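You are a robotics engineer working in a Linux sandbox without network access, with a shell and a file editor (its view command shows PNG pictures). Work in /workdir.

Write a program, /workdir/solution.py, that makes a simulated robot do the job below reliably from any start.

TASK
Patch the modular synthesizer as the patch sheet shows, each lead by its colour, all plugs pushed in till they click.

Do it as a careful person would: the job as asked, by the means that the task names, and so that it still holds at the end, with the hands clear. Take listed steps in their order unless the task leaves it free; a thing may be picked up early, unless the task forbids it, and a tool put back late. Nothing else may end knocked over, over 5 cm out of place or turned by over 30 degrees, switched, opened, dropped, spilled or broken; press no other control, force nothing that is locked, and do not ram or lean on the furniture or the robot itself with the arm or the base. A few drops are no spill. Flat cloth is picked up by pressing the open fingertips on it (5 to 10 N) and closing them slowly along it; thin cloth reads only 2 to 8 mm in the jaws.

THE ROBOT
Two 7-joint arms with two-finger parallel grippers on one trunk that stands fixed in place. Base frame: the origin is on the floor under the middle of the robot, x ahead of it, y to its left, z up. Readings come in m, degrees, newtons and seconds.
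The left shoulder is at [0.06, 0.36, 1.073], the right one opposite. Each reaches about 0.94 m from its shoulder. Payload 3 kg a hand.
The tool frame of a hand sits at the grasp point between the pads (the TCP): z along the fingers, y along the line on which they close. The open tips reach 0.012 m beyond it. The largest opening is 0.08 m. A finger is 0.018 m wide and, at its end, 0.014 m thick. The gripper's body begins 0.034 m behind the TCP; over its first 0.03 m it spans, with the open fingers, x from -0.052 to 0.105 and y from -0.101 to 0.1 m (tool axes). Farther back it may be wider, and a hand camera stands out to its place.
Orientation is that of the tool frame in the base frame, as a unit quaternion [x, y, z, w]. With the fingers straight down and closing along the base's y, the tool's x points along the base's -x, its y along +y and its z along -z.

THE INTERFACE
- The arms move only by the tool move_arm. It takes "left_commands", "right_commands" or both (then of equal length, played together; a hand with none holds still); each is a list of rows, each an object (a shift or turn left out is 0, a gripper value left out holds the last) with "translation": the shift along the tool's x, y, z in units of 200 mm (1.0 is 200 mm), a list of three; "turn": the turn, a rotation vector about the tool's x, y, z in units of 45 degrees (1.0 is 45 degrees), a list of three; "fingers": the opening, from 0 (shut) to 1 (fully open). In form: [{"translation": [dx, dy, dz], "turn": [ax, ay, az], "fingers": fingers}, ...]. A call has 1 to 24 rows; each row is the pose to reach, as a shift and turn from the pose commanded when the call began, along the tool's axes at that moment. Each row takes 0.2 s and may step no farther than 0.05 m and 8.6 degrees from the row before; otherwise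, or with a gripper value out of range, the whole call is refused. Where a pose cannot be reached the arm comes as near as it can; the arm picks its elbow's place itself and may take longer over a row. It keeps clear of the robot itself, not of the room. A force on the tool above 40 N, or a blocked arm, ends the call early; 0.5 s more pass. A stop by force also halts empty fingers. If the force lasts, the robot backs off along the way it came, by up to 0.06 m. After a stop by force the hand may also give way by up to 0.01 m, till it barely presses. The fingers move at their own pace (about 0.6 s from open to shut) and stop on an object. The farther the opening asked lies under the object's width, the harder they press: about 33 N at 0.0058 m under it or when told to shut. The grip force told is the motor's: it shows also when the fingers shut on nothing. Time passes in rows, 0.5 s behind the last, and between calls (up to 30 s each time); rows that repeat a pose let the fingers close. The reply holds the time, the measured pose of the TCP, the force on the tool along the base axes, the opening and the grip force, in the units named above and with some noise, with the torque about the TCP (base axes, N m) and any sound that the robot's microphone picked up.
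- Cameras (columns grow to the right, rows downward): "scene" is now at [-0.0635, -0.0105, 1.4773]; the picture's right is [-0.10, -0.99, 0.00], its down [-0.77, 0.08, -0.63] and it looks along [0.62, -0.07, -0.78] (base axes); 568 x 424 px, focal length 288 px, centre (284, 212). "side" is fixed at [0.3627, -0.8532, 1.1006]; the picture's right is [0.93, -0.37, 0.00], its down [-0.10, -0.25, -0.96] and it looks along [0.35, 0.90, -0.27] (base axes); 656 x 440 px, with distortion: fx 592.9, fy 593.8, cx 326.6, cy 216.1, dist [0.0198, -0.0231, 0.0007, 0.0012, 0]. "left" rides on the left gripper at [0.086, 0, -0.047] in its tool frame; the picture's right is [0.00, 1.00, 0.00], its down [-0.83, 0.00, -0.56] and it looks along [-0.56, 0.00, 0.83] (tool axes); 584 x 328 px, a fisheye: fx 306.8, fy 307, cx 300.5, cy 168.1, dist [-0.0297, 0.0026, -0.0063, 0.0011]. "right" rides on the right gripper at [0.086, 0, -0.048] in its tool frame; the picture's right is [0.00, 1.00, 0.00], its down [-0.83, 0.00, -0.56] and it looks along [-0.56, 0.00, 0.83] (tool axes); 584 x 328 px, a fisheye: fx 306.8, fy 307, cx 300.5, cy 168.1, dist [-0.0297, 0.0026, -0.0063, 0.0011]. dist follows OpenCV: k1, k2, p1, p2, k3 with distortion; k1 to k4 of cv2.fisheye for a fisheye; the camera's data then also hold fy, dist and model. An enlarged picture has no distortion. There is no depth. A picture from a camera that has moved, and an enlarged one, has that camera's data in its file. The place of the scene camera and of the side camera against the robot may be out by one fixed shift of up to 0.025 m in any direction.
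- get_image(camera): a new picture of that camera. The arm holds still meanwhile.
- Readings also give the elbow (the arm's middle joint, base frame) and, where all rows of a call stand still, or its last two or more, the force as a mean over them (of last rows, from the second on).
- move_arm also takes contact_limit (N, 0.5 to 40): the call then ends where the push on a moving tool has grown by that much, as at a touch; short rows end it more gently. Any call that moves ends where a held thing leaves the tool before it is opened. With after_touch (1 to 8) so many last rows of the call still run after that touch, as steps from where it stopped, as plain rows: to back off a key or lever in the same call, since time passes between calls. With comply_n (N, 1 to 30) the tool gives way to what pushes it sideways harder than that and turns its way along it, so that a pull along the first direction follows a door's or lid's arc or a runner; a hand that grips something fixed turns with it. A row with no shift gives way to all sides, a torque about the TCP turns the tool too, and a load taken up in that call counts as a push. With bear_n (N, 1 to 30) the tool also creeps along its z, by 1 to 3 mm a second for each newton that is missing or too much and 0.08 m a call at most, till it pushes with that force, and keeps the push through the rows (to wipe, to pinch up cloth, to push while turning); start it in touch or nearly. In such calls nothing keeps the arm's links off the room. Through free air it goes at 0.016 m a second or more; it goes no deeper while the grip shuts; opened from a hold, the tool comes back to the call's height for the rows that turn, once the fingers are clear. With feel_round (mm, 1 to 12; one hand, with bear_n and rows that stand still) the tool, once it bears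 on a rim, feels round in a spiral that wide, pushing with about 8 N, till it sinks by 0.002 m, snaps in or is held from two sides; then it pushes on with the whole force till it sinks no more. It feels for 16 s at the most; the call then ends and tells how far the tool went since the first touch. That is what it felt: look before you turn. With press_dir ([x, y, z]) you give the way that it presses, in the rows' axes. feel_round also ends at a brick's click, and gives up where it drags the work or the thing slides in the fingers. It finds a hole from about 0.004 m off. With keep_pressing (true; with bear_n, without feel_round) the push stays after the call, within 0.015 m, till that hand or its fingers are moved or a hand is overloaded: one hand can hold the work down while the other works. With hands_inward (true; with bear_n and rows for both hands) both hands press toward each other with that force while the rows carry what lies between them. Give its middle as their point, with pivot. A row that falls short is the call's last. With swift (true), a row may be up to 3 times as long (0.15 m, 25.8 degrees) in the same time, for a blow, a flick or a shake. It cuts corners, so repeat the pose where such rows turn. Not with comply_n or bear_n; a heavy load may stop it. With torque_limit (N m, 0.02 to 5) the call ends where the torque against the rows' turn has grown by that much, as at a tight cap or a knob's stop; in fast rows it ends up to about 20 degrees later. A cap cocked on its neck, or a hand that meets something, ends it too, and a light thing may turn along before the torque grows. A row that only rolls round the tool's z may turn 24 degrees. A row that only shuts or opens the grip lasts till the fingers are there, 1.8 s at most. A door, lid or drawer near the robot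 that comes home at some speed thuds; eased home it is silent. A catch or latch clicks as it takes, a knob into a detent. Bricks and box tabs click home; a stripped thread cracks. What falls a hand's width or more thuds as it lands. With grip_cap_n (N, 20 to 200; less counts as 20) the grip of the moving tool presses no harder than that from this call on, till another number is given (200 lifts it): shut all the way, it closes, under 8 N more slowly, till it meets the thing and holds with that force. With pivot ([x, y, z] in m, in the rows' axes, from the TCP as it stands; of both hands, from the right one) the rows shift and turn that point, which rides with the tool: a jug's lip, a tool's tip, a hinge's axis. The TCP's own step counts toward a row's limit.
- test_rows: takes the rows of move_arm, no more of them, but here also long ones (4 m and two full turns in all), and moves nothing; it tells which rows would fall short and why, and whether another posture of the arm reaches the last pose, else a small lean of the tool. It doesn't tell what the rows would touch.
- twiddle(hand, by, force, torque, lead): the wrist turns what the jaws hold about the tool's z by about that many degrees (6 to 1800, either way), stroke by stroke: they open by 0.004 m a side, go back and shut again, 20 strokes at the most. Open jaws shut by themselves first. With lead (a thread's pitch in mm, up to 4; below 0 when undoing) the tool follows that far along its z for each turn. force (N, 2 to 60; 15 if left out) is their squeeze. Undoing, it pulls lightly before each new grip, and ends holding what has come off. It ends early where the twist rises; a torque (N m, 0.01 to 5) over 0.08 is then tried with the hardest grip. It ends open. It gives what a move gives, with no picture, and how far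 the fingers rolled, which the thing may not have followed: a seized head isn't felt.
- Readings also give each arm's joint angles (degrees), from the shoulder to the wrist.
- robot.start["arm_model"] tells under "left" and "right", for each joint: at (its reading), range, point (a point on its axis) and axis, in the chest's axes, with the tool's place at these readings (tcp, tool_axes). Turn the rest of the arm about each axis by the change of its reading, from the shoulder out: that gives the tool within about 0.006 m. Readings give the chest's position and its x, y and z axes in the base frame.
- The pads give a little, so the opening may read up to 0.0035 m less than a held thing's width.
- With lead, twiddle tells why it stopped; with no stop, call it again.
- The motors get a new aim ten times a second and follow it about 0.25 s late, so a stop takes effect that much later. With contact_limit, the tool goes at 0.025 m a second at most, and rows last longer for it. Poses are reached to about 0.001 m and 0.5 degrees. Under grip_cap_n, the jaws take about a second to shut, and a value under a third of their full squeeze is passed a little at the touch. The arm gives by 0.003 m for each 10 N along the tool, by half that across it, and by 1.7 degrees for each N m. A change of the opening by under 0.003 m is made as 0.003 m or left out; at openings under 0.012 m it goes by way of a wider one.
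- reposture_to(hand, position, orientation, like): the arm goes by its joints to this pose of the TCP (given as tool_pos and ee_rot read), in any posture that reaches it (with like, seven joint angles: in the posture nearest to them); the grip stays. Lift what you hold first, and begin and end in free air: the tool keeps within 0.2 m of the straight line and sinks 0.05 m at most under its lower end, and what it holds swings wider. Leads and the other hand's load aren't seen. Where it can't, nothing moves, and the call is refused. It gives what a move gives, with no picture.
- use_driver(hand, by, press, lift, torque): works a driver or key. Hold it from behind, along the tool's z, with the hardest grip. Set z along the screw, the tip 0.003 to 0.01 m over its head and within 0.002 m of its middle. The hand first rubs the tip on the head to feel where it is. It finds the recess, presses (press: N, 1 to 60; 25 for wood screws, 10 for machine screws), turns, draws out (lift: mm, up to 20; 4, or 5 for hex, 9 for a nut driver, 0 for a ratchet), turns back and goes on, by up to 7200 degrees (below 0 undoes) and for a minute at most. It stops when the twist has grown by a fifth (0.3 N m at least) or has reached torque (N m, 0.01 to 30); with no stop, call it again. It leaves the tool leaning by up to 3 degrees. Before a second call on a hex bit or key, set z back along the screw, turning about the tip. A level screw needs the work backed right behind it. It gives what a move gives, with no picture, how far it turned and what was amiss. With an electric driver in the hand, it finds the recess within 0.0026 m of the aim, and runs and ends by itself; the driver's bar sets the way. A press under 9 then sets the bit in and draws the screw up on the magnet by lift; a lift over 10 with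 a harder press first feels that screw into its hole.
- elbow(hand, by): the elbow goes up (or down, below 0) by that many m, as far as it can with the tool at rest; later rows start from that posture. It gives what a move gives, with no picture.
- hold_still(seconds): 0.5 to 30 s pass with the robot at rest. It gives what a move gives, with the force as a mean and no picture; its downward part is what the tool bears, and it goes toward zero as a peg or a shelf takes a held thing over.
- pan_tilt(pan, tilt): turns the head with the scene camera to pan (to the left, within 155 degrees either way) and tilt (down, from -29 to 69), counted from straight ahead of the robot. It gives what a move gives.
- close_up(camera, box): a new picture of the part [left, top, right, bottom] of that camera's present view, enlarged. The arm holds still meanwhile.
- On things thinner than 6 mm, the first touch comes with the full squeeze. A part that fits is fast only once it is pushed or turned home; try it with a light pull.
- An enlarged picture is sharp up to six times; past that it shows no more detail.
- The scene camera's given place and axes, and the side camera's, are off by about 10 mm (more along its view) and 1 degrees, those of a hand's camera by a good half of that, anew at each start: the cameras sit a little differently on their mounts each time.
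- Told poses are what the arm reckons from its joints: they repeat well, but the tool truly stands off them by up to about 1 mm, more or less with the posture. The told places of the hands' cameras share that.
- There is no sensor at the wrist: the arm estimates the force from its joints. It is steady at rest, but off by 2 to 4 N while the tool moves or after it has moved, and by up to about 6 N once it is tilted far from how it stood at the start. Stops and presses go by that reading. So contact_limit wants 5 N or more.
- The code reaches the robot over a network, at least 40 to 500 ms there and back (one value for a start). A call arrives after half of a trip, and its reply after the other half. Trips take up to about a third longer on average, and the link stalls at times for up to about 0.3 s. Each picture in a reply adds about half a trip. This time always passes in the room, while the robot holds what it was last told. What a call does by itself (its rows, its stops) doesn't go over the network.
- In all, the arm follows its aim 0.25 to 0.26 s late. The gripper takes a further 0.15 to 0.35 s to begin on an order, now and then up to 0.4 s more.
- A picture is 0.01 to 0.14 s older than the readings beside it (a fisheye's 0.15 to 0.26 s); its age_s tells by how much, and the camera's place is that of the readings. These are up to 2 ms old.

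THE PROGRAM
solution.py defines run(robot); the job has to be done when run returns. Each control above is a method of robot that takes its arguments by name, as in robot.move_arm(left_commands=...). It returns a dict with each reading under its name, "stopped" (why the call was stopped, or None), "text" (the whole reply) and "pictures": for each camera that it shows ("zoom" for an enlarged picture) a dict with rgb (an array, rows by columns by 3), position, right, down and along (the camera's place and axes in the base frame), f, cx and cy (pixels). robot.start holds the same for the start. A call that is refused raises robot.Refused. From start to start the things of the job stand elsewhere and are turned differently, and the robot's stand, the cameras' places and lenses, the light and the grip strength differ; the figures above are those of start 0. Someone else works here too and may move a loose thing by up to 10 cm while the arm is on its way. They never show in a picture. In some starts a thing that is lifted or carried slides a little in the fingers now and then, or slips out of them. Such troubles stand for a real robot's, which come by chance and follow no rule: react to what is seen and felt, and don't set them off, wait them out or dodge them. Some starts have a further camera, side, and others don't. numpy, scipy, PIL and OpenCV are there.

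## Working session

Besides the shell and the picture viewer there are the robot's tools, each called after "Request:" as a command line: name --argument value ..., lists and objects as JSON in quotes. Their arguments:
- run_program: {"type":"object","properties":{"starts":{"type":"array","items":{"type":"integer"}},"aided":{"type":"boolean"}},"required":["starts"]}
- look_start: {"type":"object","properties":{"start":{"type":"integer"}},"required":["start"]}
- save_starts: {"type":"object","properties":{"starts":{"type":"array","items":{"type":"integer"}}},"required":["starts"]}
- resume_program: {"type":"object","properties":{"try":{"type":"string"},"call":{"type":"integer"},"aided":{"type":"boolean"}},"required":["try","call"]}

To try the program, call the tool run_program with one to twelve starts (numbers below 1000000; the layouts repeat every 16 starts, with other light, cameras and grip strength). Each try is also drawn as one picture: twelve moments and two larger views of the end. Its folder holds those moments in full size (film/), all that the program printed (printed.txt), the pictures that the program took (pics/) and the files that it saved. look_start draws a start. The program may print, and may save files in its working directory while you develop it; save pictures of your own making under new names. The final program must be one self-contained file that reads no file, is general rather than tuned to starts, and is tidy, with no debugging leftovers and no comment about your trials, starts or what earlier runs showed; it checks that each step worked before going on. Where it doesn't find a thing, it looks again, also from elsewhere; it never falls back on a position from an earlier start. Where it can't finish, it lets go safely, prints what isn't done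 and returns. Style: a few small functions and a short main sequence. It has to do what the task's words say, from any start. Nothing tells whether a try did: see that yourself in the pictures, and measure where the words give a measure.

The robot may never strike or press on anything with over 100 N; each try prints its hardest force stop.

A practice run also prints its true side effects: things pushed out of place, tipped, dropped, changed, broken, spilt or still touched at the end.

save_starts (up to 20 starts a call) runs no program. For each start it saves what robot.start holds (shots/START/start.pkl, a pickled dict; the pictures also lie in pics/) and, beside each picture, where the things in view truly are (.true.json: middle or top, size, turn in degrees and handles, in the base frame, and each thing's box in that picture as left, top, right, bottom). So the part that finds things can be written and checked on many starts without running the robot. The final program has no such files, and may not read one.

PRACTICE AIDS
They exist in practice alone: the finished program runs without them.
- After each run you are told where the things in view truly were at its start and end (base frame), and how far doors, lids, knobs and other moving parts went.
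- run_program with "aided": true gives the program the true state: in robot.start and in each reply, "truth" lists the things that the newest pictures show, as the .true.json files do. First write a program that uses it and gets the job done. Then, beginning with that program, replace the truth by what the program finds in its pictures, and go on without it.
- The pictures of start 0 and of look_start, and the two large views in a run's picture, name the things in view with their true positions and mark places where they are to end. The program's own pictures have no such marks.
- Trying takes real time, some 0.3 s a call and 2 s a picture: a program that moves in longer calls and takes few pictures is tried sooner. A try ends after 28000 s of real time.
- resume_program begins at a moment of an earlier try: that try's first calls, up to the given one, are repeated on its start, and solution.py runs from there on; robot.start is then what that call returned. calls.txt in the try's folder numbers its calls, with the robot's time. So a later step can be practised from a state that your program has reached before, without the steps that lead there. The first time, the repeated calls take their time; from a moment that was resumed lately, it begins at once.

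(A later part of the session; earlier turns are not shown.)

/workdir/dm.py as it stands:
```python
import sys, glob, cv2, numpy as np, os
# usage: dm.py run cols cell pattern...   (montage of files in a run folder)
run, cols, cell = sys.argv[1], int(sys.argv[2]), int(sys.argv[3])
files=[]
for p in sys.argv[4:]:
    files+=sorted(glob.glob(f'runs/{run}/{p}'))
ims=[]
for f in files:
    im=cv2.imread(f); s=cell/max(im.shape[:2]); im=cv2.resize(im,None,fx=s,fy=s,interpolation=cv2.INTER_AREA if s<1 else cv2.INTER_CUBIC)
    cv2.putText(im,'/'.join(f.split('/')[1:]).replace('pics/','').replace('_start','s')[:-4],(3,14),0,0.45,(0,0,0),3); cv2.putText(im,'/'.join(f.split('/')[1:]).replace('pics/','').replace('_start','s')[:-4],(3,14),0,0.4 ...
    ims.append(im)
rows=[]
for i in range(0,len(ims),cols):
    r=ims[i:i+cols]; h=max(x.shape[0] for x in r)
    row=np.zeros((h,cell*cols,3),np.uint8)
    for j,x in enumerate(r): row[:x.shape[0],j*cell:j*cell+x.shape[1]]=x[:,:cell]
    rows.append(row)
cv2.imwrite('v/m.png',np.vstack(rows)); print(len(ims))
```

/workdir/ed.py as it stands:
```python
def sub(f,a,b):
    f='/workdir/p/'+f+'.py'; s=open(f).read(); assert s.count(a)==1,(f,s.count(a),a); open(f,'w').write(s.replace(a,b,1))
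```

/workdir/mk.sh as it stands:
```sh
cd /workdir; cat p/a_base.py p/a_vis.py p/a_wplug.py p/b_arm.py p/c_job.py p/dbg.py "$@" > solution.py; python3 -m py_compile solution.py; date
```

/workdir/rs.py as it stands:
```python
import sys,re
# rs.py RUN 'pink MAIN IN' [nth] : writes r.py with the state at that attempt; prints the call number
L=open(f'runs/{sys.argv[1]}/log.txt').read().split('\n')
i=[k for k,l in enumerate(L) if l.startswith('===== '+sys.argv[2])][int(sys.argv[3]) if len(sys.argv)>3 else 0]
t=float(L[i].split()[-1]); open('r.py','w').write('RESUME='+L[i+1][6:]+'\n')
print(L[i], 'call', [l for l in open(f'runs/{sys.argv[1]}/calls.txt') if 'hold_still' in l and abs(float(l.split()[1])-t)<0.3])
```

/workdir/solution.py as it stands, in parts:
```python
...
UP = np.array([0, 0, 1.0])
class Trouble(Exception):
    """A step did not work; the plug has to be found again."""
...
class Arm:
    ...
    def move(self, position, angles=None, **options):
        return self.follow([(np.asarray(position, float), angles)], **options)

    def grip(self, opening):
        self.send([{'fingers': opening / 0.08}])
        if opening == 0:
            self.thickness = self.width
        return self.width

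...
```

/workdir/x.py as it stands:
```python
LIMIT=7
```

```bash
cd /workdir && cat p/b_arm.py; ls runs/036_start105 | head -150 | tr '\n' ' '
```

```text
# ---------------------------------------------------------------- the arms

HOME_JOINTS = [5, -15, 0, 135, 0, 60, 5]
SIDEWAYS_JOINTS = [10, 35, 0, 108, 100, 80, -145]


class Arm:
    """One arm with its camera. `position` and `angles` are the pose last commanded."""

    def __init__(self, robot, name, readings):
        self.robot, self.name, self.reply = robot, name, readings
        self.side = 1 if name == 'left' else -1
        self.shoulder = np.array([0.06, 0.36 * self.side, 1.073])
        self.home = np.array([0.46, 0.42 * self.side, 1.06])
        self.mount, self.gains, self.angles = np.zeros(6), 1, np.zeros(3)
        self.misses, self.clicked, self.thickness = [], False, 0
        self.adopt_measured()
        self.first_view = View.of(robot.start['pictures'][name])
        camera = self.first_view.pose
        self.camera = Pose(self.tool.local(camera.origin), self.tool.axes.T @ camera.axes)
        self.lens = self.camera.origin

    @property
    def tool(self):
        return Pose(self.reply[self.name + '_tool_pos'],
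                    Rotation.from_quat(self.reply[self.name + '_ee_rot']).as_matrix())

    @property
    def width(self):
        return self.reply[self.name + '_width']

    @property
    def twist(self):
        """How far the tool is turned from the pose commanded."""
        return np.degrees(Rotation.from_matrix(self.tool.axes.T @ frame(self.angles)).magnitude())

    def adopt_measured(self):
        self.position = self.tool.origin
        if abs(self.angles[1]) <= 85 or self.twist >= 5:  # with level fingers, yaw and roll cannot be told apart
            turn = Rotation.from_matrix(self.tool.axes @ frame([0, 0, 0]))
            angles = turn.as_euler('ZYX', degrees=True) * [1, -1, -1]
            angles[0] += 360 * np.round((self.angles[0] - angles[0]) / 360)
            self.angles = angles

    def path(self, stops, step, pivot):
        """Poses, one per row, through the stops; `pivot` (tool frame) goes straight."""
        position, angles, poses = self.position, self.angles, []
        for goal, goal_angles in stops:
            goal_angles = angles if goal_angles is None else np.array(goal_angles, float)
            start, end = position + frame(angles) @ pivot, goal + frame(goal_angles) @ pivot
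            count = max(1, np.linalg.norm(goal - position) / step, np.linalg.norm(goal_angles - angles) / 7.5)
            for part in np.linspace(0, 1, int(np.ceil(count)) + 1)[1:]:
                between = angles + (goal_angles - angles) * part
                poses.append((start + (end - start) * part - frame(between) @ pivot, between))
            position, angles = np.array(goal, float), goal_angles
        return poses

    def rows(self, poses, **extra):
        axes = frame(self.angles)
        return [{'translation': (axes.T @ (position - self.position) / 0.2).tolist(),
                 'turn': (Rotation.from_matrix(axes.T @ frame(angles)).as_rotvec(degrees=True) / 45).tolist(),
                 **extra} for position, angles in poses]

    def send(self, rows, **options):
        """Plays rows; False if the arm was stopped or could not reach one."""
        self.reply.update(self.robot.move_arm(**{self.name + '_commands': rows}, **options))
        self.clicked |= 'snap' in self.reply['text']
        if self.reply['stopped'] or 'out of reach' in self.reply['text']:
            self.adopt_measured()
            return False
        return True

    def follow(self, stops, step=0.04, pause=0, opening=None, pivot=np.zeros(3), pressing=False, **options):
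        """Moves through (position, angles) stops; False if the arm was stopped or fell short."""
        poses = self.path(stops, step, pivot)
        poses += poses[-1:] * pause
        extra = {} if opening is None else {'fingers': opening / 0.08}
        for first in range(0, len(poses), 24):
            batch = poses[first:first + 24]
            rows = self.rows(batch, **extra)
            self.position, self.angles = batch[-1]
            if not self.send(rows, **options):
                return False
            lag = np.linalg.norm(self.tool.origin - self.position)
            if lag > (0.03 if pressing else 0.01) or self.twist > 4:
                self.adopt_measured()
                return False
            if not pressing:
                self.position = self.position + (0.6 if lag < 0.002 else 1) * (self.tool.origin - self.position)
        return True

    def move(self, position, angles=None, **options):
        return self.follow([(np.asarray(position, float), angles)], **options)

    def grip(self, opening):
        self.send([{'fingers': opening / 0.08}])
        if opening == 0:
            self.thickness = self.width
        return self.width

    def look(self):
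        picture = self.robot.get_image(camera=self.name)['pictures'][self.name]
        return View.of(picture, self.gains).mounted(self.mount)

    def zoom(self, point, half):
        """An enlarged picture, `half` pixels of the whole view to each side of a point."""
        camera = Pose(self.tool(self.camera.origin), self.tool.axes @ self.camera.axes)
        whole = View(self.first_view.rgb, camera, self.first_view.data).mounted(self.mount)
        if not whole.sees(point):
            raise Trouble('the camera does not point there')
        middle = np.clip(whole.project(point), half, np.array(whole.rgb.shape[1::-1]) - half).astype(int)
        reply = self.robot.close_up(camera=self.name, box=np.r_[middle - half, middle + half].tolist())
        return View.of(reply['pictures']['zoom'], self.gains).mounted(self.mount)

    def aim(self, point, angles, distance):
        """Puts the point in the middle of the camera's view, if the arm reaches there with ease."""
        position = point - frame(angles) @ (LENS + distance * GAZE)
        return self.stretch(position, angles) < 0.685 and self.move(position, angles, pause=2)

    def stretch(self, position, angles):
        """How far the wrist would be from the shoulder; the arm is straight at 0.72."""
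        fingers = frame(angles)[:, 2]
        arm = position - 0.21 * fingers - self.shoulder
        return np.hypot(arm @ fingers, np.linalg.norm(np.cross(arm, fingers)) - 0.088)

    def reaches(self, stops):
        """Whether the arm can go through the stops from where it is."""
        poses = self.path(stops, 0.2, np.zeros(3))
        picked = poses[:-1][::max(1, len(poses) // 8)] + poses[-1:]
        return 'every row is in reach' in self.robot.test_rows(**{self.name + '_commands': self.rows(picked)})['text']

    def reposture(self, position, angles, joints):
        """Goes by the joints, so that the elbow stays in; only for an empty hand in free air."""
        self.reply.update(self.robot.reposture_to(hand=self.name, position=np.asarray(position).tolist(), like=joints,
                                                  orientation=Rotation.from_matrix(frame(angles)).as_quat().tolist()))
        self.position, self.angles = np.array(position, float), np.array(angles, float)
        if self.reply['stopped'] or np.linalg.norm(self.tool.origin - position) > 0.003:
            self.adopt_measured()

    def transit(self, position, angles):
        """Goes up, then there in the usual posture, from which a long run of rows lets the elbow stray."""
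        if self.position[2] < 0.98:
            self.move([*self.position[:2], 1.0])
        try:
            self.reposture(position, angles, HOME_JOINTS)
        except self.robot.Refused:
            self.move(position, angles)

    def park(self):
        """Goes out of the other arm's way."""
        if np.linalg.norm(self.position - self.home) > 0.01:
            self.transit(self.home, [0, 0, 0])

    def withdraw(self, stops):
        """Goes gently with an empty hand; where a lead hangs on it, goes back and twists out of it."""
        start = self.position
        for turn in (50, -50, 80, -80):
            if self.follow(stops, contact_limit=9) or not self.reply['stopped']:
                return
            back = start + 0.06 * UP
            self.follow([(back, self.angles + [turn * self.side, 0, 0]), (back, self.angles)], opening=0.08)
        raise Trouble('a lead hangs on the hand')
calls.txt d001_pick.jpg d002_pick.jpg d003_held2.jpg d004_held2.jpg d005_held.jpg d006_held.jpg d007_pick.jpg d008_pick.jpg d009_held2.jpg d010_held2.jpg d011_held.jpg d012_held.jpg d013_inspect.jpg d014_inspect.jpg d015_pick.jpg d016_pick.jpg d017_held2.jpg d018_held2.jpg d019_held.jpg d020_held.jpg d021_pick.jpg d022_pick.jpg d023_held2.jpg d024_held2.jpg d025_held.jpg d026_held.jpg d027_inspect.jpg d028_inspect.jpg d029_pick.jpg d030_pick.jpg d031_held2.jpg d032_held2.jpg d033_held.jpg d034_held.jpg d035_pick.jpg d036_pick.jpg d037_held2.jpg d038_held2.jpg d039_held.jpg d040_held.jpg d041_inspect.jpg d042_inspect.jpg d043_pick.jpg d044_pick.jpg d045_held2.jpg d046_held2.jpg d047_held.jpg d048_held.jpg d049_pick.jpg d050_pick.jpg d051_held2.jpg d052_held2.jpg d053_held.jpg d054_held.jpg d055_inspect.jpg d056_pick.jpg d057_pick.jpg d058_held2.jpg d059_held2.jpg d060_held.jpg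 d061_held.jpg d062_pick.jpg d063_pick.jpg d064_held2.jpg d065_held2.jpg d066_held.jpg d067_held.jpg d068_held.jpg d069_inspect.jpg d070_pick.jpg d071_pick.jpg d072_held2.jpg d073_held2.jpg d074_held.jpg d075_held.jpg d076_pick.jpg d077_pick.jpg d078_held2.jpg d079_held2.jpg d080_held.jpg d081_held.jpg d082_inspect.jpg d083_inspect.jpg d084_inspect.jpg d085_pick.jpg d086_pick.jpg d087_slid.jpg d088_trouble.jpg d089_inspect.jpg d090_inspect.jpg d091_pick.jpg d092_pick.jpg d093_held2.jpg d094_held2.jpg d095_held.jpg d096_held.jpg d097_pick.jpg d098_pick.jpg d099_held2.jpg d100_held2.jpg d101_held.jpg d102_held.jpg d103_inspect.jpg d104_inspect.jpg d105_snap.jpg d106_inspect.jpg d107_inspect.jpg d108_inspect.jpg d109_inspect.jpg d110_inspect.jpg d111_inspect.jpg d112_inspect.jpg d113_inspect.jpg d114_inspect.jpg d115_inspect.jpg d116_snap.jpg film film.png k001_search.pkl k003_held.pkl k003_pick.pkl k004_held.pkl k005_held.pkl k006_held.pkl k007_search.pkl k009_held.pkl k009_pick.pkl k010_held.pkl k011_held.pkl k012_held.pkl k013_inspect.pkl k014_inspect.pkl k015_search.pkl k017_held.pkl k017_pick.pkl k018_held.pkl k019_held.pkl k020_held.pkl k021_search.pkl k023_held.pkl k023_pick.pkl k024_held.pkl k025_held.pkl k026_held.pkl k027_inspect.pkl k028_inspect.pkl k029_search.pkl k031_held.pkl k031_pick.pkl 
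```

```bash
cd /workdir && python3 dm.py 036_start105 3 500 'd08[5-8]*' 'd091*' 'd092*'
```

```text
6
```

View /workdir/v/m.png

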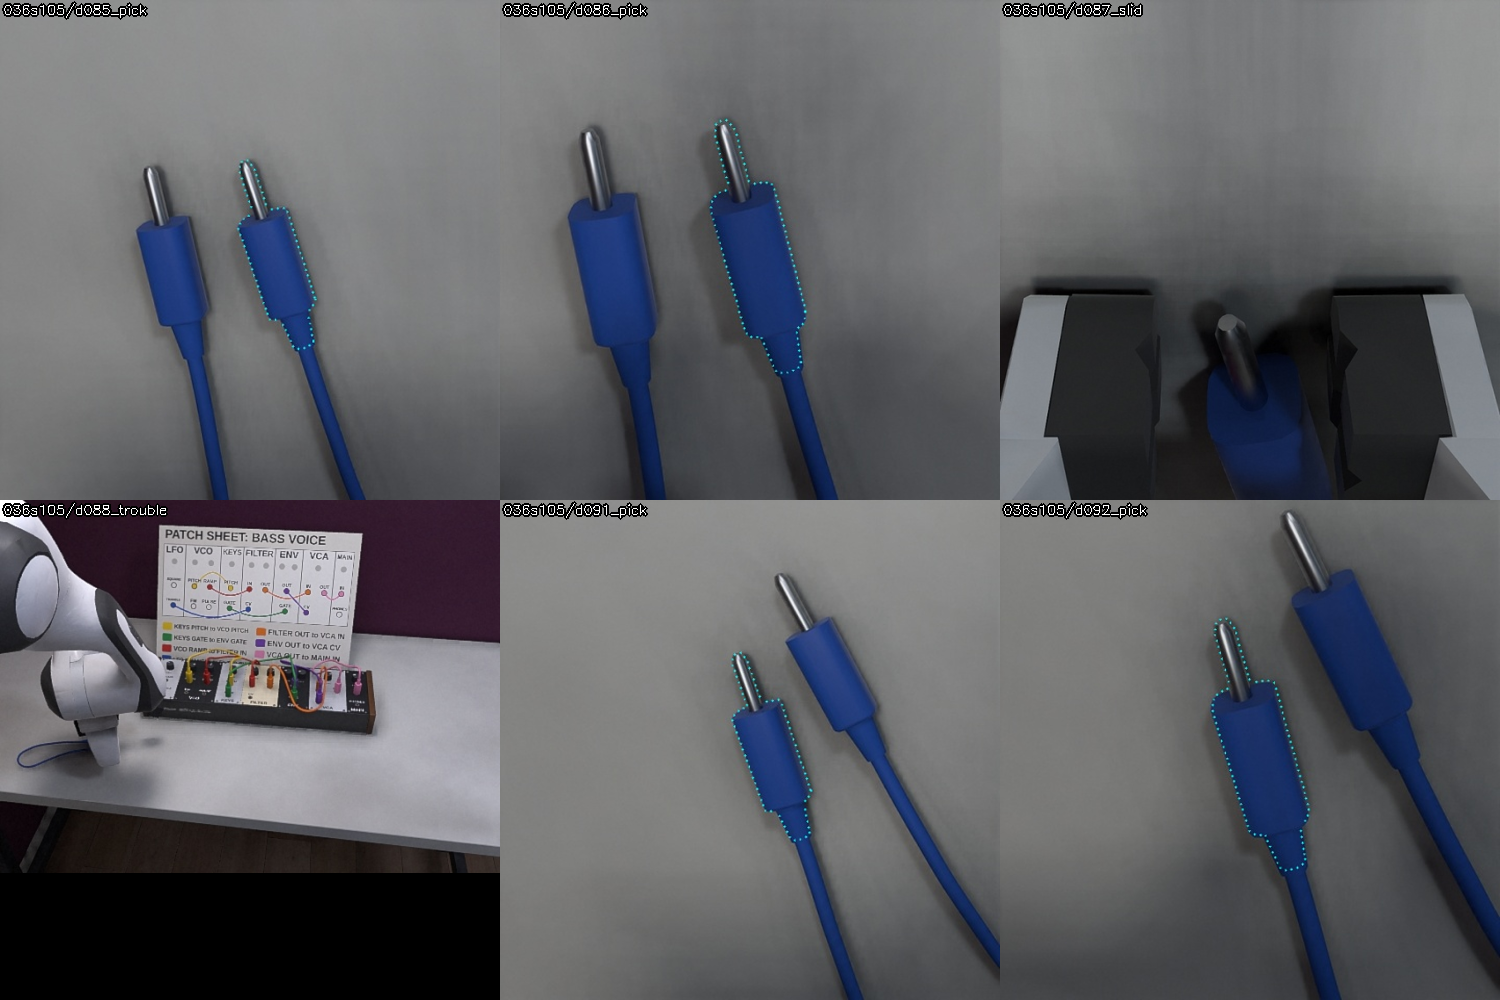

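```bash
cd /workdir && python3 - <<'E'
from ed import sub
sub('c_job', '''    hand.grip(0)
    if drag > 0.011:
        hand.move(hand.position + 0.1 * UP, step=0.02)
        raise Trouble('the lead has to be laid out anew')
''', '''    if hand.grip(0) < 0.008 or drag > 0.011:
        hand.move(hand.position + (0.1 if drag else 0.012) * UP, step=0.02)  # a dragged lead is to be laid out anew
        raise Trouble('the fingers missed the barrel')
''')
E
python3 rs.py 036_start105 'blue LFO TRIANGLE'; echo "ONE='blue'" >> r.py; sh mk.sh x.py r.py one.py; cat one.py; python3 -m py_compile solution.py
```

```text
===== blue LFO TRIANGLE 0 1248.7 call ['611 1248.7 s hold_still\n']
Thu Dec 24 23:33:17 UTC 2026
def patch_all(bench, faults):
    patch_lead(bench, ONE, faults)
```

Request:
resume_program --try "036_start105" --call 611

```text
start 105: the program ran to its end; ended at 1815 s after 237 calls; force stops 3, the hardest at 40 N; side effects: none; picture: runs/037_start105/film.png
truly, at the start (base frame, m): yellow patch lead middle [0.713, 0.365, 0.743]; yellow plug middle [0.69, 0.272, 0.745], turned -68.0 degrees; yellow plug middle [0.651, 0.292, 0.745], turned -171.0 degrees; green patch lead middle [0.637, -0.193, 0.743]; green plug middle [0.576, -0.119, 0.745], turned 67.0 degrees; green plug middle [0.615, -0.1, 0.745], turned 171.0 degrees; red patch lead middle [0.795, 0.474, 0.743]; red plug middle [0.842, 0.391, 0.745], turned -124.0 degrees; red plug middle [0.799, 0.378, 0.745], turned -124.0 degrees; blue patch lead middle [0.682, 0.455, 0.743]; blue plug middle [0.714, 0.364, 0.746], turned 96.0 degrees; blue plug middle [0.67, 0.36, 0.745], turned -12.0 degrees; orange patch lead middle [0.687, -0.294, 0.743]; orange plug middle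 [0.614, -0.231, 0.745], turned 177.0 degrees; orange plug middle [0.651, -0.207, 0.746], turned -61.0 degrees; purple patch lead middle [0.704, -0.039, 0.743]
truly, at the end (base frame, m): yellow patch lead middle [0.84, 0.156, 0.826]; yellow plug middle [0.793, 0.128, 0.804], turned 6.0 degrees; yellow plug middle [0.792, 0.212, 0.804], turned -17.0 degrees; green patch lead middle [0.804, 0.058, 0.84]; green plug middle [0.76, 0.0, 0.804], turned 29.0 degrees; green plug middle [0.758, 0.127, 0.804], turned -92.0 degrees; red patch lead middle [0.837, 0.118, 0.82]; red plug middle [0.794, 0.085, 0.804], turned 23.0 degrees; red plug middle [0.793, 0.176, 0.804], turned -23.0 degrees; blue patch lead middle [0.797, 0.169, 0.846]; blue plug middle [0.755, 0.26, 0.804], turned -68.0 degrees; blue plug middle [0.758, 0.085, 0.804], turned -178.0 degrees; orange patch lead middle [0.775, -0.018, 0.818]; orange plug middle [0.796, -0.047, 0.804], turned -26.0 degrees; orange plug middle [0.795, 0.049, 0.804], turned 155.0 degrees; purple patch lead middle [0.824, -0.009, 0.821]
All plugs are in.
```

```bash
cd /workdir && grep -v "^state" runs/037_start105/log.txt | cut -c1-330 | sed "s/\['stops so far[^]]*N'\]//" | head -150 | grep -E -n "BAD|TROUBLE|note|grasp|search|=====|grip$|short"; python3 dm.py 037_start105 4 380 'd*pick*' 'd*slid*' 'd*trouble*'
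```

```text
1:===== blue LFO TRIANGLE 0 1253.5
4:search blue [(1.14, [-0.083, -0.156, -0.048], -59), (1.1, [-0.092, -0.131, -0.048], -59), (0.73, [-0.072, -0.15, -0.048], -59), (0.72, [-0.08, -0.13, -0.048], -69)]
5:grasp 9.9 left [0.6243 0.356  0.755 ] [109. -15.   0.]
6:note slide 0.045
11:grasp 12.9 left [0.6252 0.3556 0.7552] [110. -18.   0.]
12:note slide 0.045
15:short by 0.00046977160616035185
16:    BAD left t=1283.5 at [0.6471, 0.3208, 0.7559] F [-0.1, 1.7, 1.7] w 0.0201 q [2, 38, 1, 118, 43, 24, 74] el [0.32, 0.35, 1.27] ["stopped in row 3 (left hand): the force on the tool changed by as much as was asked; the commanded pose now lies on the row's line, as far along as the tool got"] [110.0, -18.0, -0.0]
17:TROUBLE the camera does not point there
19:    ok  left t=1285.3 at [0.6474, 0.3205, 0.756] F [-0.6, 0.8, 3.2] w 0.0199 q [2, 38, 1, 118, 43, 23, 74] el [0.32, 0.35, 1.27]  grip
26:note tracked 0.0011 [4, 1] 0.48
33:===== blue LFO TRIANGLE 0 1339.6
36:search blue [(1.13, [-0.082, -0.155, -0.048], -59), (1.12, [-0.093, -0.135, -0.048], -69), (0.69, [-0.082, -0.129, -0.048], -69), (0.67, [-0.071, -0.149, -0.048], -59)]
37:grasp 9.3 left [0.6476 0.3676 0.755 ] [111. -15.   0.]
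38:note slide 0.045
43:grasp 12.7 left [0.626  0.3537 0.7535] [111.  -3.   0.]
44:note slide 0.045
47:short by 0.0008442751627431022
48:    BAD left t=1369.2 at [0.6438, 0.326, 0.7542] F [0.7, -0.2, -0.8] w 0.0201 q [17, 38, -12, 117, 23, 26, 97] el [0.31, 0.3, 1.27] ["stopped in row 5 (left hand): the force on the tool changed by as much as was asked; the commanded pose now lies on the row's line, as far along as the tool got"] [111.0, -3.0, 0.0]
49:note drag 11.0
50:    BAD left t=1371.3 at [0.6446, 0.326, 0.7547] F [0.3, -0.9, -0.1] w 0.0102 q [17, 38, -12, 117, 23, 25, 98] el [0.31, 0.3, 1.27] ['stops so far: 1, the hardest at 40 N', 'stopped in row 1 (left hand): the force on the tool passed its limit at 40 N (the readings are from after the stop); the commanded pose is now the measured 
57:    BAD right t=1389.9 at [0.6109, 0.0679, 1.0755] F [-4.0, -32.0, 1.5] w 0.0219 q [23, 23, 1, 109, 106, 73, -135] el [0.24, -0.28, 1.33]  [91.0, 90.0, 0.0]
58:    BAD right t=1391.3 at [0.611, 0.0684, 1.0759] F [0.9, -2.3, -0.5] w 0.0071 q [23, 23, 1, 109, 106, 73, -135] el [0.24, -0.28, 1.33] ['stops so far: 2, the hardest at 40 N', 'stopped in row 1 (right hand): the force on the tool passed its limit at 40 N (the readings are from after the stop) (hand on the other arm); the comman
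59:TROUBLE the other hand missed the pin
61:    ok  right t=1393.5 at [0.6102, 0.0685, 1.0755] F [-0.6, -1.6, -0.2] w 0.0211 q [23, 22, 1, 110, 106, 73, -135] el [0.24, -0.28, 1.33]  grip
63:    BAD left t=1418.8 at [0.6435, 0.021, 0.7698] F [-0.3, -1.1, 0.3] w 0.0102 q [24, 53, 5, 81, 3, 60, 28] el [0.33, 0.23, 1.2]  [2.0, -15.0, -1.0]
64:    ok  left t=1420.7 at [0.6435, 0.021, 0.77] F [-0.1, -1.0, 0.4] w 0.0602 q [24, 53, 5, 81, 3, 60, 28] el [0.33, 0.23, 1.2]  grip
65:    ok  left t=1421.8 at [0.6435, 0.021, 0.77] F [-0.2, -1.1, 0.4] w 0.0602 q [24, 53, 5, 81, 3, 60, 28] el [0.33, 0.23, 1.2]  grip
72:note tracked 0.001 [4, 1] 0.8
79:===== blue LFO TRIANGLE 0 1488.2
82:search blue [(1.1, [-0.084, -0.151, -0.048], -69), (1.01, [-0.099, -0.137, -0.048], -79), (0.7, [-0.087, -0.135, -0.048], -79), (0.6, [-0.072, -0.147, -0.048], -69)]
83:grasp 8.8 left [0.6322 0.3589 0.755 ] [111. -15.   0.]
84:note slide 0.045
89:grasp 9.4 left [0.6321 0.3592 0.7548] [113. -13.   0.]
90:note slide 0.045
93:short by 0.0005937200831497291
94:    BAD left t=1517.7 at [0.6434, 0.3322, 0.7556] F [0.8, -0.7, -1.0] w 0.0201 q [5, 37, -2, 119, 37, 22, 82] el [0.32, 0.34, 1.28] ['stops so far: 2, the hardest at 40 N', "stopped in row 6 (left hand): the force on the tool changed by as much as was asked; the commanded pose now lies on the row's line, as far along as the tool
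95:note drag 2.5
96:    BAD left t=1519.9 at [0.6443, 0.3319, 0.7557] F [0.3, -0.9, -0.2] w 0.002 q [5, 37, -2, 118, 37, 23, 82] el [0.32, 0.34, 1.28] ['stops so far: 3, the hardest at 40 N', 'stopped in row 1 (left hand): the force on the tool passed its limit at 40 N (the readings are from after the stop); the commanded pose is now the measured o
98:TROUBLE the fingers missed the barrel
101:    ok  left t=1547.2 at [0.6363, 0.0002, 0.7705] F [-1.0, -0.9, -0.1] w 0.0602 q [23, 54, 9, 80, 0, 59, 31] el [0.33, 0.23, 1.19]  grip
102:    ok  left t=1548.3 at [0.6363, 0.0002, 0.7704] F [-0.9, -1.0, 0.0] w 0.0602 q [23, 54, 9, 80, 0, 59, 31] el [0.33, 0.23, 1.19]  grip
109:note tracked 0.0008 [4, 1] 0.71
116:===== blue LFO TRIANGLE 0 1612.5
119:search blue [(1.11, [0.056, -0.101, -0.048], 111), (1.09, [0.26, -0.149, -0.048], -129), (0.73, [0.046, -0.107, -0.048], 111), (0.68, [0.217, -0.105, -0.048], 41)]
120:grasp 6.0 left [0.6545 0.0074 0.7565] [51. -2.  9.]
125:grasp 5.1 left [0.6535 0.0076 0.7568] [46. -4.  9.]
128:short by 0.0012694582300672996
129:    ok  left t=1640.0 at [0.6539, 0.0079, 0.7578] F [-0.6, 0.8, 3.9] w 0.0114 q [26, 48, 4, 97, 6, 27, 70] el [0.32, 0.23, 1.22]  grip
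137:    ok  right t=1659.1 at [0.6051, 0.0827, 1.0757] F [-0.4, -1.7, 0.2] w 0.0022 q [24, 23, 2, 109, 107, 71, -135] el [0.24, -0.28, 1.33]  grip
138:    ok  left t=1660.6 at [0.6041, 0.1148, 1.0815] F [-0.5, 0.1, 1.1] w 0.0224 q [20, 5, 1, 113, 18, 57, 102] el [0.16, 0.32, 1.38]  grip
140:    ok  left t=1664.9 at [0.6045, 0.1194, 1.0686] F [-4.9, -0.6, 0.8] w 0.0121 q [7, 10, -1, 122, 86, 76, 49] el [0.2, 0.34, 1.37]  grip
141:    ok  right t=1666.4 at [0.6052, 0.0829, 1.0759] F [-0.7, -1.7, 0.0] w 0.0223 q [24, 23, 2, 109, 107, 71, -135] el [0.24, -0.28, 1.33]  grip
15
```

View /workdir/v/m.png

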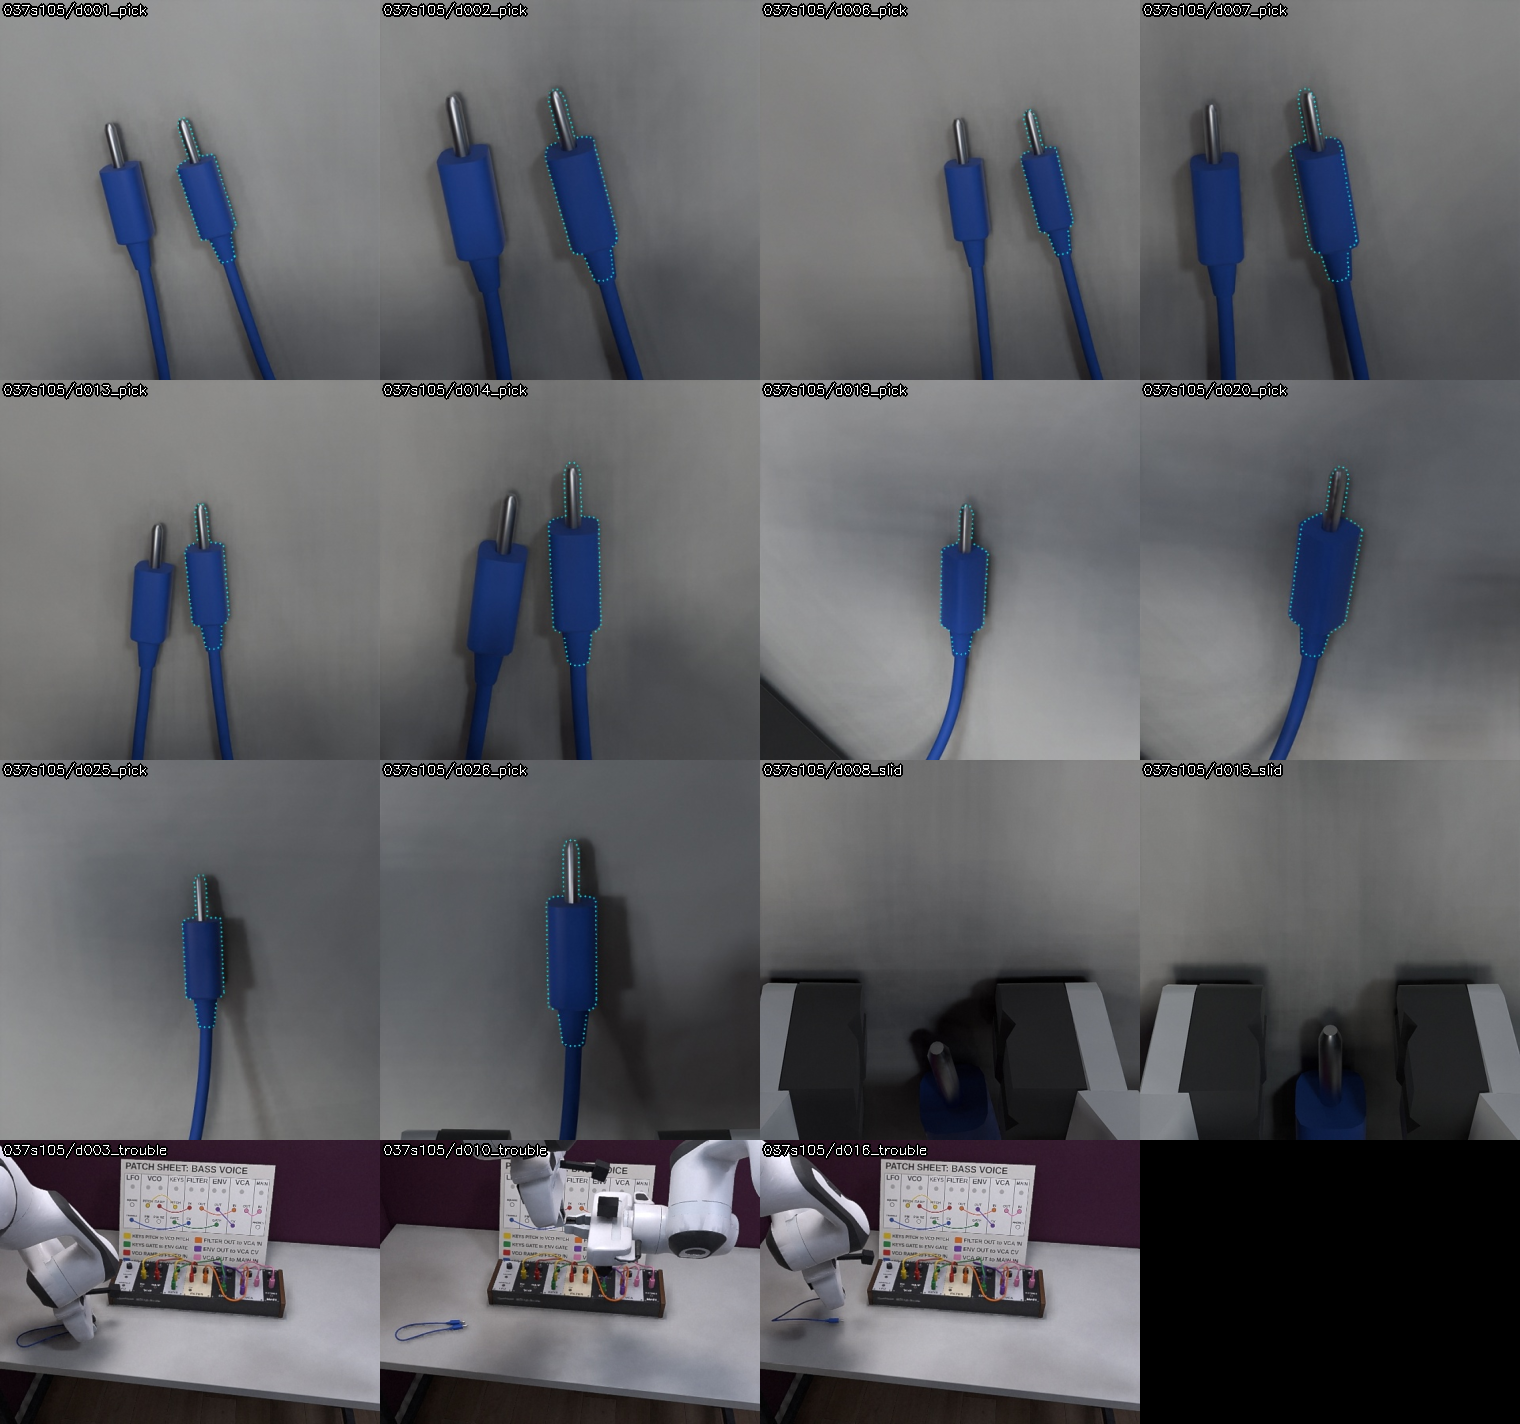

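```bash
cd /workdir && grep -v "^state" runs/037_start105/log.txt | sed "s/\['stops so far[^]]*N'\]//" | sed -n '38,60p' | cut -c1-420; python3 dm.py 037_start105 2 800 'd009*' 'd008*'; cat p/a_wplug.py | head -60; cat p/dbg.py
```

```text
note slide 0.045
    ok  left t=1356.0 at [0.6104, 0.3535, 0.8845] F [-2.2, -0.8, 2.0] w 0.0201 q [7, 16, -8, 129, 31, 33, 85] el [0.23, 0.35, 1.35]  [111.0, -15.0, 0.0]
show 6 pick 0.812 [-0.082 -0.154 -0.051] -57.6992 [0.085 0.039 0.996]
    ok  left t=1359.0 at [0.6473, 0.3671, 0.8249] F [-1.3, -0.5, 0.7] w 0.0201 q [5, 28, -6, 120, 35, 31, 80] el [0.28, 0.35, 1.31]  [111.0, -15.0, 0.0]
show 7 pick 0.771 [-0.082 -0.154 -0.051] -56.9352 [0.013 0.033 0.999]
grasp 12.7 left [0.626  0.3537 0.7535] [111.  -3.   0.]
note slide 0.045
    ok  left t=1365.4 at [0.6508, 0.3158, 0.7676] F [-0.9, 0.3, 1.0] w 0.0201 q [18, 38, -13, 116, 22, 28, 99] el [0.31, 0.3, 1.28]  [111.0, -3.0, 0.0]
    ok  left t=1367.2 at [0.6508, 0.3163, 0.7543] F [-0.1, -1.7, 4.1] w 0.0199 q [17, 39, -12, 115, 23, 27, 99] el [0.32, 0.3, 1.27]  [111.0, -3.0, 0.0]
short by 0.0008442751627431022
    BAD left t=1369.2 at [0.6438, 0.326, 0.7542] F [0.7, -0.2, -0.8] w 0.0201 q [17, 38, -12, 117, 23, 26, 97] el [0.31, 0.3, 1.27] ["stopped in row 5 (left hand): the force on the tool changed by as much as was asked; the commanded pose now lies on the row's line, as far along as the tool got"] [111.0, -3.0, 0.0]
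note drag 11.0
    BAD left t=1371.3 at [0.6446, 0.326, 0.7547] F [0.3, -0.9, -0.1] w 0.0102 q [17, 38, -12, 117, 23, 25, 98] el [0.31, 0.3, 1.27] ['stops so far: 1, the hardest at 40 N', 'stopped in row 1 (left hand): the force on the tool passed its limit at 40 N (the readings are from after the stop); the commanded pose is now the measured one'] grip
spot 0.06
    ok  left t=1375.0 at [0.62, 0.3262, 1.0736] F [-0.5, -0.2, 1.1] w 0.0102 q [11, 7, -16, 110, 27, 74, 61] el [0.18, 0.36, 1.38]  [76.0, -25.0, 0.0]
    ok  left t=1378.2 at [0.6057, 0.0769, 1.0923] F [-0.2, 0.5, 0.1] w 0.0102 q [27, 7, -3, 109, 19, 58, 106] el [0.17, 0.31, 1.38]  [91.0, -17.0, 0.0]
    ok  right t=1384.3 at [0.5068, -0.0224, 1.1087] F [0.3, -2.3, 0.9] w 0.0219 q [21, 0, -2, 135, 102, 78, -137] el [0.14, -0.33, 1.39]  [91.0, 90.0, 0.0]
show 9 held 0.0 [-27.    0.   10.5] 87.9 [-13.   0.  11.] 0.0102 [ 0.003 -0.002]
    ok  right t=1388.4 at [0.6058, 0.0403, 1.074] F [-1.1, -1.8, -0.3] w 0.0219 q [22, 21, 0, 113, 104, 76, -135] el [0.24, -0.29, 1.34]  [91.0, 90.0, 0.0]
    BAD right t=1389.9 at [0.6109, 0.0679, 1.0755] F [-4.0, -32.0, 1.5] w 0.0219 q [23, 23, 1, 109, 106, 73, -135] el [0.24, -0.28, 1.33]  [91.0, 90.0, 0.0]
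    BAD right t=1391.3 at [0.611, 0.0684, 1.0759] F [0.9, -2.3, -0.5] w 0.0071 q [23, 23, 1, 109, 106, 73, -135] el [0.24, -0.28, 1.33] ['stops so far: 2, the hardest at 40 N', 'stopped in row 1 (right hand): the force on the tool passed its limit at 40 N (the readings are from after the stop) (hand on the other arm); the commanded pose is now the measured one'] grip
TROUBLE the other hand missed the pin
scene 10 trouble
2


def ring(x, radius, squareness=2.0):
    turn = np.linspace(0, 2 * np.pi, 24, endpoint=False)
    round_ = np.stack([np.cos(turn), np.sin(turn)], 1)
    return np.c_[np.full(24, x), radius * round_ / np.linalg.norm(round_, squareness, 1, True)]


# Corners of the plug's convex parts: barrel, strain relief and pin.
PLUG_PARTS = [np.vstack([ring(0, PLUG_RADIUS, 3.5), ring(-BARREL, PLUG_RADIUS, 3.5)]),
              np.vstack([ring(-BARREL, 0.0036), ring(-BARREL - RELIEF, 0.0025)]),
              np.vstack([ring(0, 0.00175), ring(PIN - 0.002, 0.00175), ring(PIN, 0.001)])]


def spot_plugs(view, tints, plane, low, high):
    """Scores and rough poses of plug-shaped patches of colour that lie on a level plane."""
    step, headings = 0.0012, np.arange(0, 360, 10)
    flat = view.flatten(plane, low, high, step, tints)
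    left, top, width, height = cv2.boundingRect(cv2.erode(np.uint8(flat > 0.5), np.ones((4, 4))))
    if width == 0:
        return []
    flat = np.pad(flat, 45)[top:top + height + 90, left:left + width + 90]
    x, y = np.meshgrid(*[np.arange(-40, 41) * step] * 2)
    scores = []
    for heading in np.radians(headings):
        along, across = x * np.cos(heading) + y * np.sin(heading), np.abs(y * np.cos(heading) - x * np.sin(heading))
        zones = [(0.9, (np.abs(along) < 0.011) & (across < 0.0048)),
                 (0.25, (np.abs(along + 0.024) < 0.011) & (across < 0.002)),
                 (-0.8, (np.abs(along) < 0.02) & (np.abs(across - 0.0105) < 0.002)),
                 (-0.9, (np.abs(along - 0.021) < 0.005) & (across < 0.005))]
        scores.append(cv2.filter2D(flat, -1, np.float32(sum(gain * zone / zone.sum() for gain, zone in zones))))
    best, found = np.max(scores, 0), []
    while best.max() > 0.55 and len(found) < 4:
        row, column = np.unravel_index(best.argmax(), best.shape)
        heading = headings[np.argmax([score[row, column] for score in scores])]
        middle = plane([*(low + step * (np.array([column + left, row + top]) - 45)), 0])
        found.append((best.max(), Pose.level(middle, plane.heading + heading).nudged([BARREL / 2, 0, 0])))
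        rear = np.array([column, row]) - 22 * np.array([np.cos(np.radians(heading)), np.sin(np.radians(heading))])
        cv2.line(best, (int(column), int(row)), rear.astype(int).tolist(), 0, 14)
        cv2.circle(best, (int(column), int(row)), 10, 0, -1)
    return found


def outline(view, plug, spacing):
    """Points of the plug on its outline, their outward directions in the picture, and their parts."""
    hulls, found = [], []
    for corners in PLUG_PARTS:
        pixels = view.project(plug(corners))
        order = cv2.convexHull(np.float32(pixels), returnPoints=False)[:, 0]
        sides = np.roll(pixels[order], -1, 0) - pixels[order]
        lengths = np.linalg.norm(sides, axis=1) + 1e-9
        hulls.append((corners[order], pixels[order], sides[:, ::-1] * [1, -1] / lengths[:, None], lengths))
    for part, (corners, _, normals, lengths) in enumerate(hulls):
        place = np.interp(np.arange(0, lengths.sum(), spacing), np.r_[0, np.cumsum(lengths)], range(len(lengths) + 1))
        side, share = place.astype(int), place[:, None] % 1
        points = corners[side] * (1 - share) + np.roll(corners, -1, 0)[side] * share
        pixels = view.project(plug(points))
        outside = np.all([((pixels[:, None] - rim) * outward).sum(2).max(1) > 1.5
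                          for other, (_, rim, outward, _) in enumerate(hulls) if other != part], 0)
        found.append((points[outside], normals[side][outside], np.full(outside.sum(), part)))


_log=open('log.txt','w')
def log(*a):
    print(*a,file=_log,flush=True)
def _brief(r, n):
    extra=[l for l in r['text'].split('\n') if not l.startswith(('left_','right_','chest','head','time','left joints','right joints'))]
    return '%s t=%.1f at %s F %s w %s q %s el %s %s'%(n,r['time'],r[n+'_tool_pos'],r[n+'_contact_force'],r[n+'_width'],np.round(r[n+'_joint angles']).astype(int).tolist(),np.round(r[n+'_elbow'],2).tolist(),extra or '')
_follow=Arm.follow
def _f(self,*a,**k):
    ok=_follow(self,*a,**k); log('   ','ok ' if ok else 'BAD',_brief(self.reply,self.name),np.round(self.angles).tolist()); return ok
Arm.follow=_f
_send=Arm.send
def _s(self,rows,**k):
    ok=_send(self,rows,**k)
    if 'translation' not in rows[0]: log('   ','ok ' if ok else 'BAD',_brief(self.reply,self.name),'grip' if 'fingers' in rows[0] else 'revolve')
    return ok
Arm.send=_s
_bench=[]
np.set_printoptions(precision=4,suppress=True,linewidth=200)
LIMIT=7
PEEK=()
_count=[0]
def _save(kind,im):
    _count[0]+=1
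    cv2.imwrite('d%03d_%s.jpg'%(_count[0],kind),np.uint8(np.clip(im,0,1)*255)[...,::-1])
def overlay(views,plug):
    ims=[]
    for i,view in enumerate(views):
        im=view.rgb.copy(); pts,n,parts=outline(view,plug,7)
        for q in view.project(plug(pts))+i*plug.out*view.data['f']/view.pose.local(plug.origin)[2]:
            cv2.circle(im,(int(round(q[0]*16)),int(round(q[1]*16))),14,(0,1,1),-1,cv2.LINE_8,4)
        ims.append(cv2.resize(im,(480,480),interpolation=cv2.INTER_AREA))
    return np.hstack(ims)
def dump(kind,views,*rest):
    import pickle
    plain=lambda o:(o.origin,o.axes) if isinstance(o,Pose) else o
    pickle.dump(([(np.uint8(np.clip(v.rgb,0,1)*255),plain(v.pose),{k:x for k,x in v.data.items() if k!='rgb'}) for v in views],[plain(r) for r in rest]),open('k%03d_%s.pkl'%(_count[0]+1,kind),'wb'))
def show(kind,views,plug,*info):
    _save(kind+'2'*(len(views)>1),overlay(views,plug))
    log('show',_count[0],kind,*[np.round(i,4 if np.ndim(i)==0 and i<0.02 else 3 if np.max(np.abs(i))<2 else 1) for i in info])
def _scene(bench,kind,centre,hw,hh):
    r=bench.hands[0].robot
    v=View.of(r.start['pictures']['scene']); q=v.project(bench.panel(centre)); s=v.data['f']/288
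    box=[max(0,int(q[0]-hw*s)),max(0,int(q[1]-hh*s)),int(q[0]+hw*s),int(q[1]+hh*s)]
    _save(kind,r.close_up(camera='scene',box=box)['pictures']['zoom']['rgb']/255); log('scene',_count[0],kind)
def peek(bench,kind,force=False):
    if force or kind in PEEK:
        _scene(bench or _bench[0],kind,[0.19,-0.1,0.06],130,90)
def snapshot(bench):
    for h in bench.hands: h.park()
    _scene(bench,'snap',[0.19,-0.06,0],115,65)
RESUME=None
def keep(bench):
    _bench[:]=[bench]
    P=lambda p:(p.origin.tolist(),p.axes.tolist())
    log('state',repr(dict(panel=P(bench.panel),sheet=P(bench.sheet),patch=bench.patch,seated=bench.plugged,
        hands=[(h.mount.tolist(),np.ravel(h.gains).tolist(),[m.tolist() for m in h.misses]) for h in bench.hands])))
def start(robot):
    if not RESUME:
        return Bench(robot)
    pics={n:robot.get_image(camera=n)['pictures'][n] for n in ('left','right','scene')}
    robot.start.update(robot.hold_still(seconds=0.5)); robot.start['pictures']=pics
    bench=Bench(robot); bench.panel=Pose(*RESUME['panel']); bench.sheet=Pose(*RESUME['sheet']); bench.patch=RESUME['patch']; bench.plugged={k:0 if isinstance(v,str) else v for k,v in RESUME['seated'].items()}
    for h,(m,g,mi) in zip(bench.hands,RESUME['hands']):
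        h.mount=np.array(m); h.gains=np.array(g); h.misses=[np.array(x) for x in mi]
    return bench
Arm.force=property(lambda self:np.array(self.reply[self.name+'_contact_force']))
```

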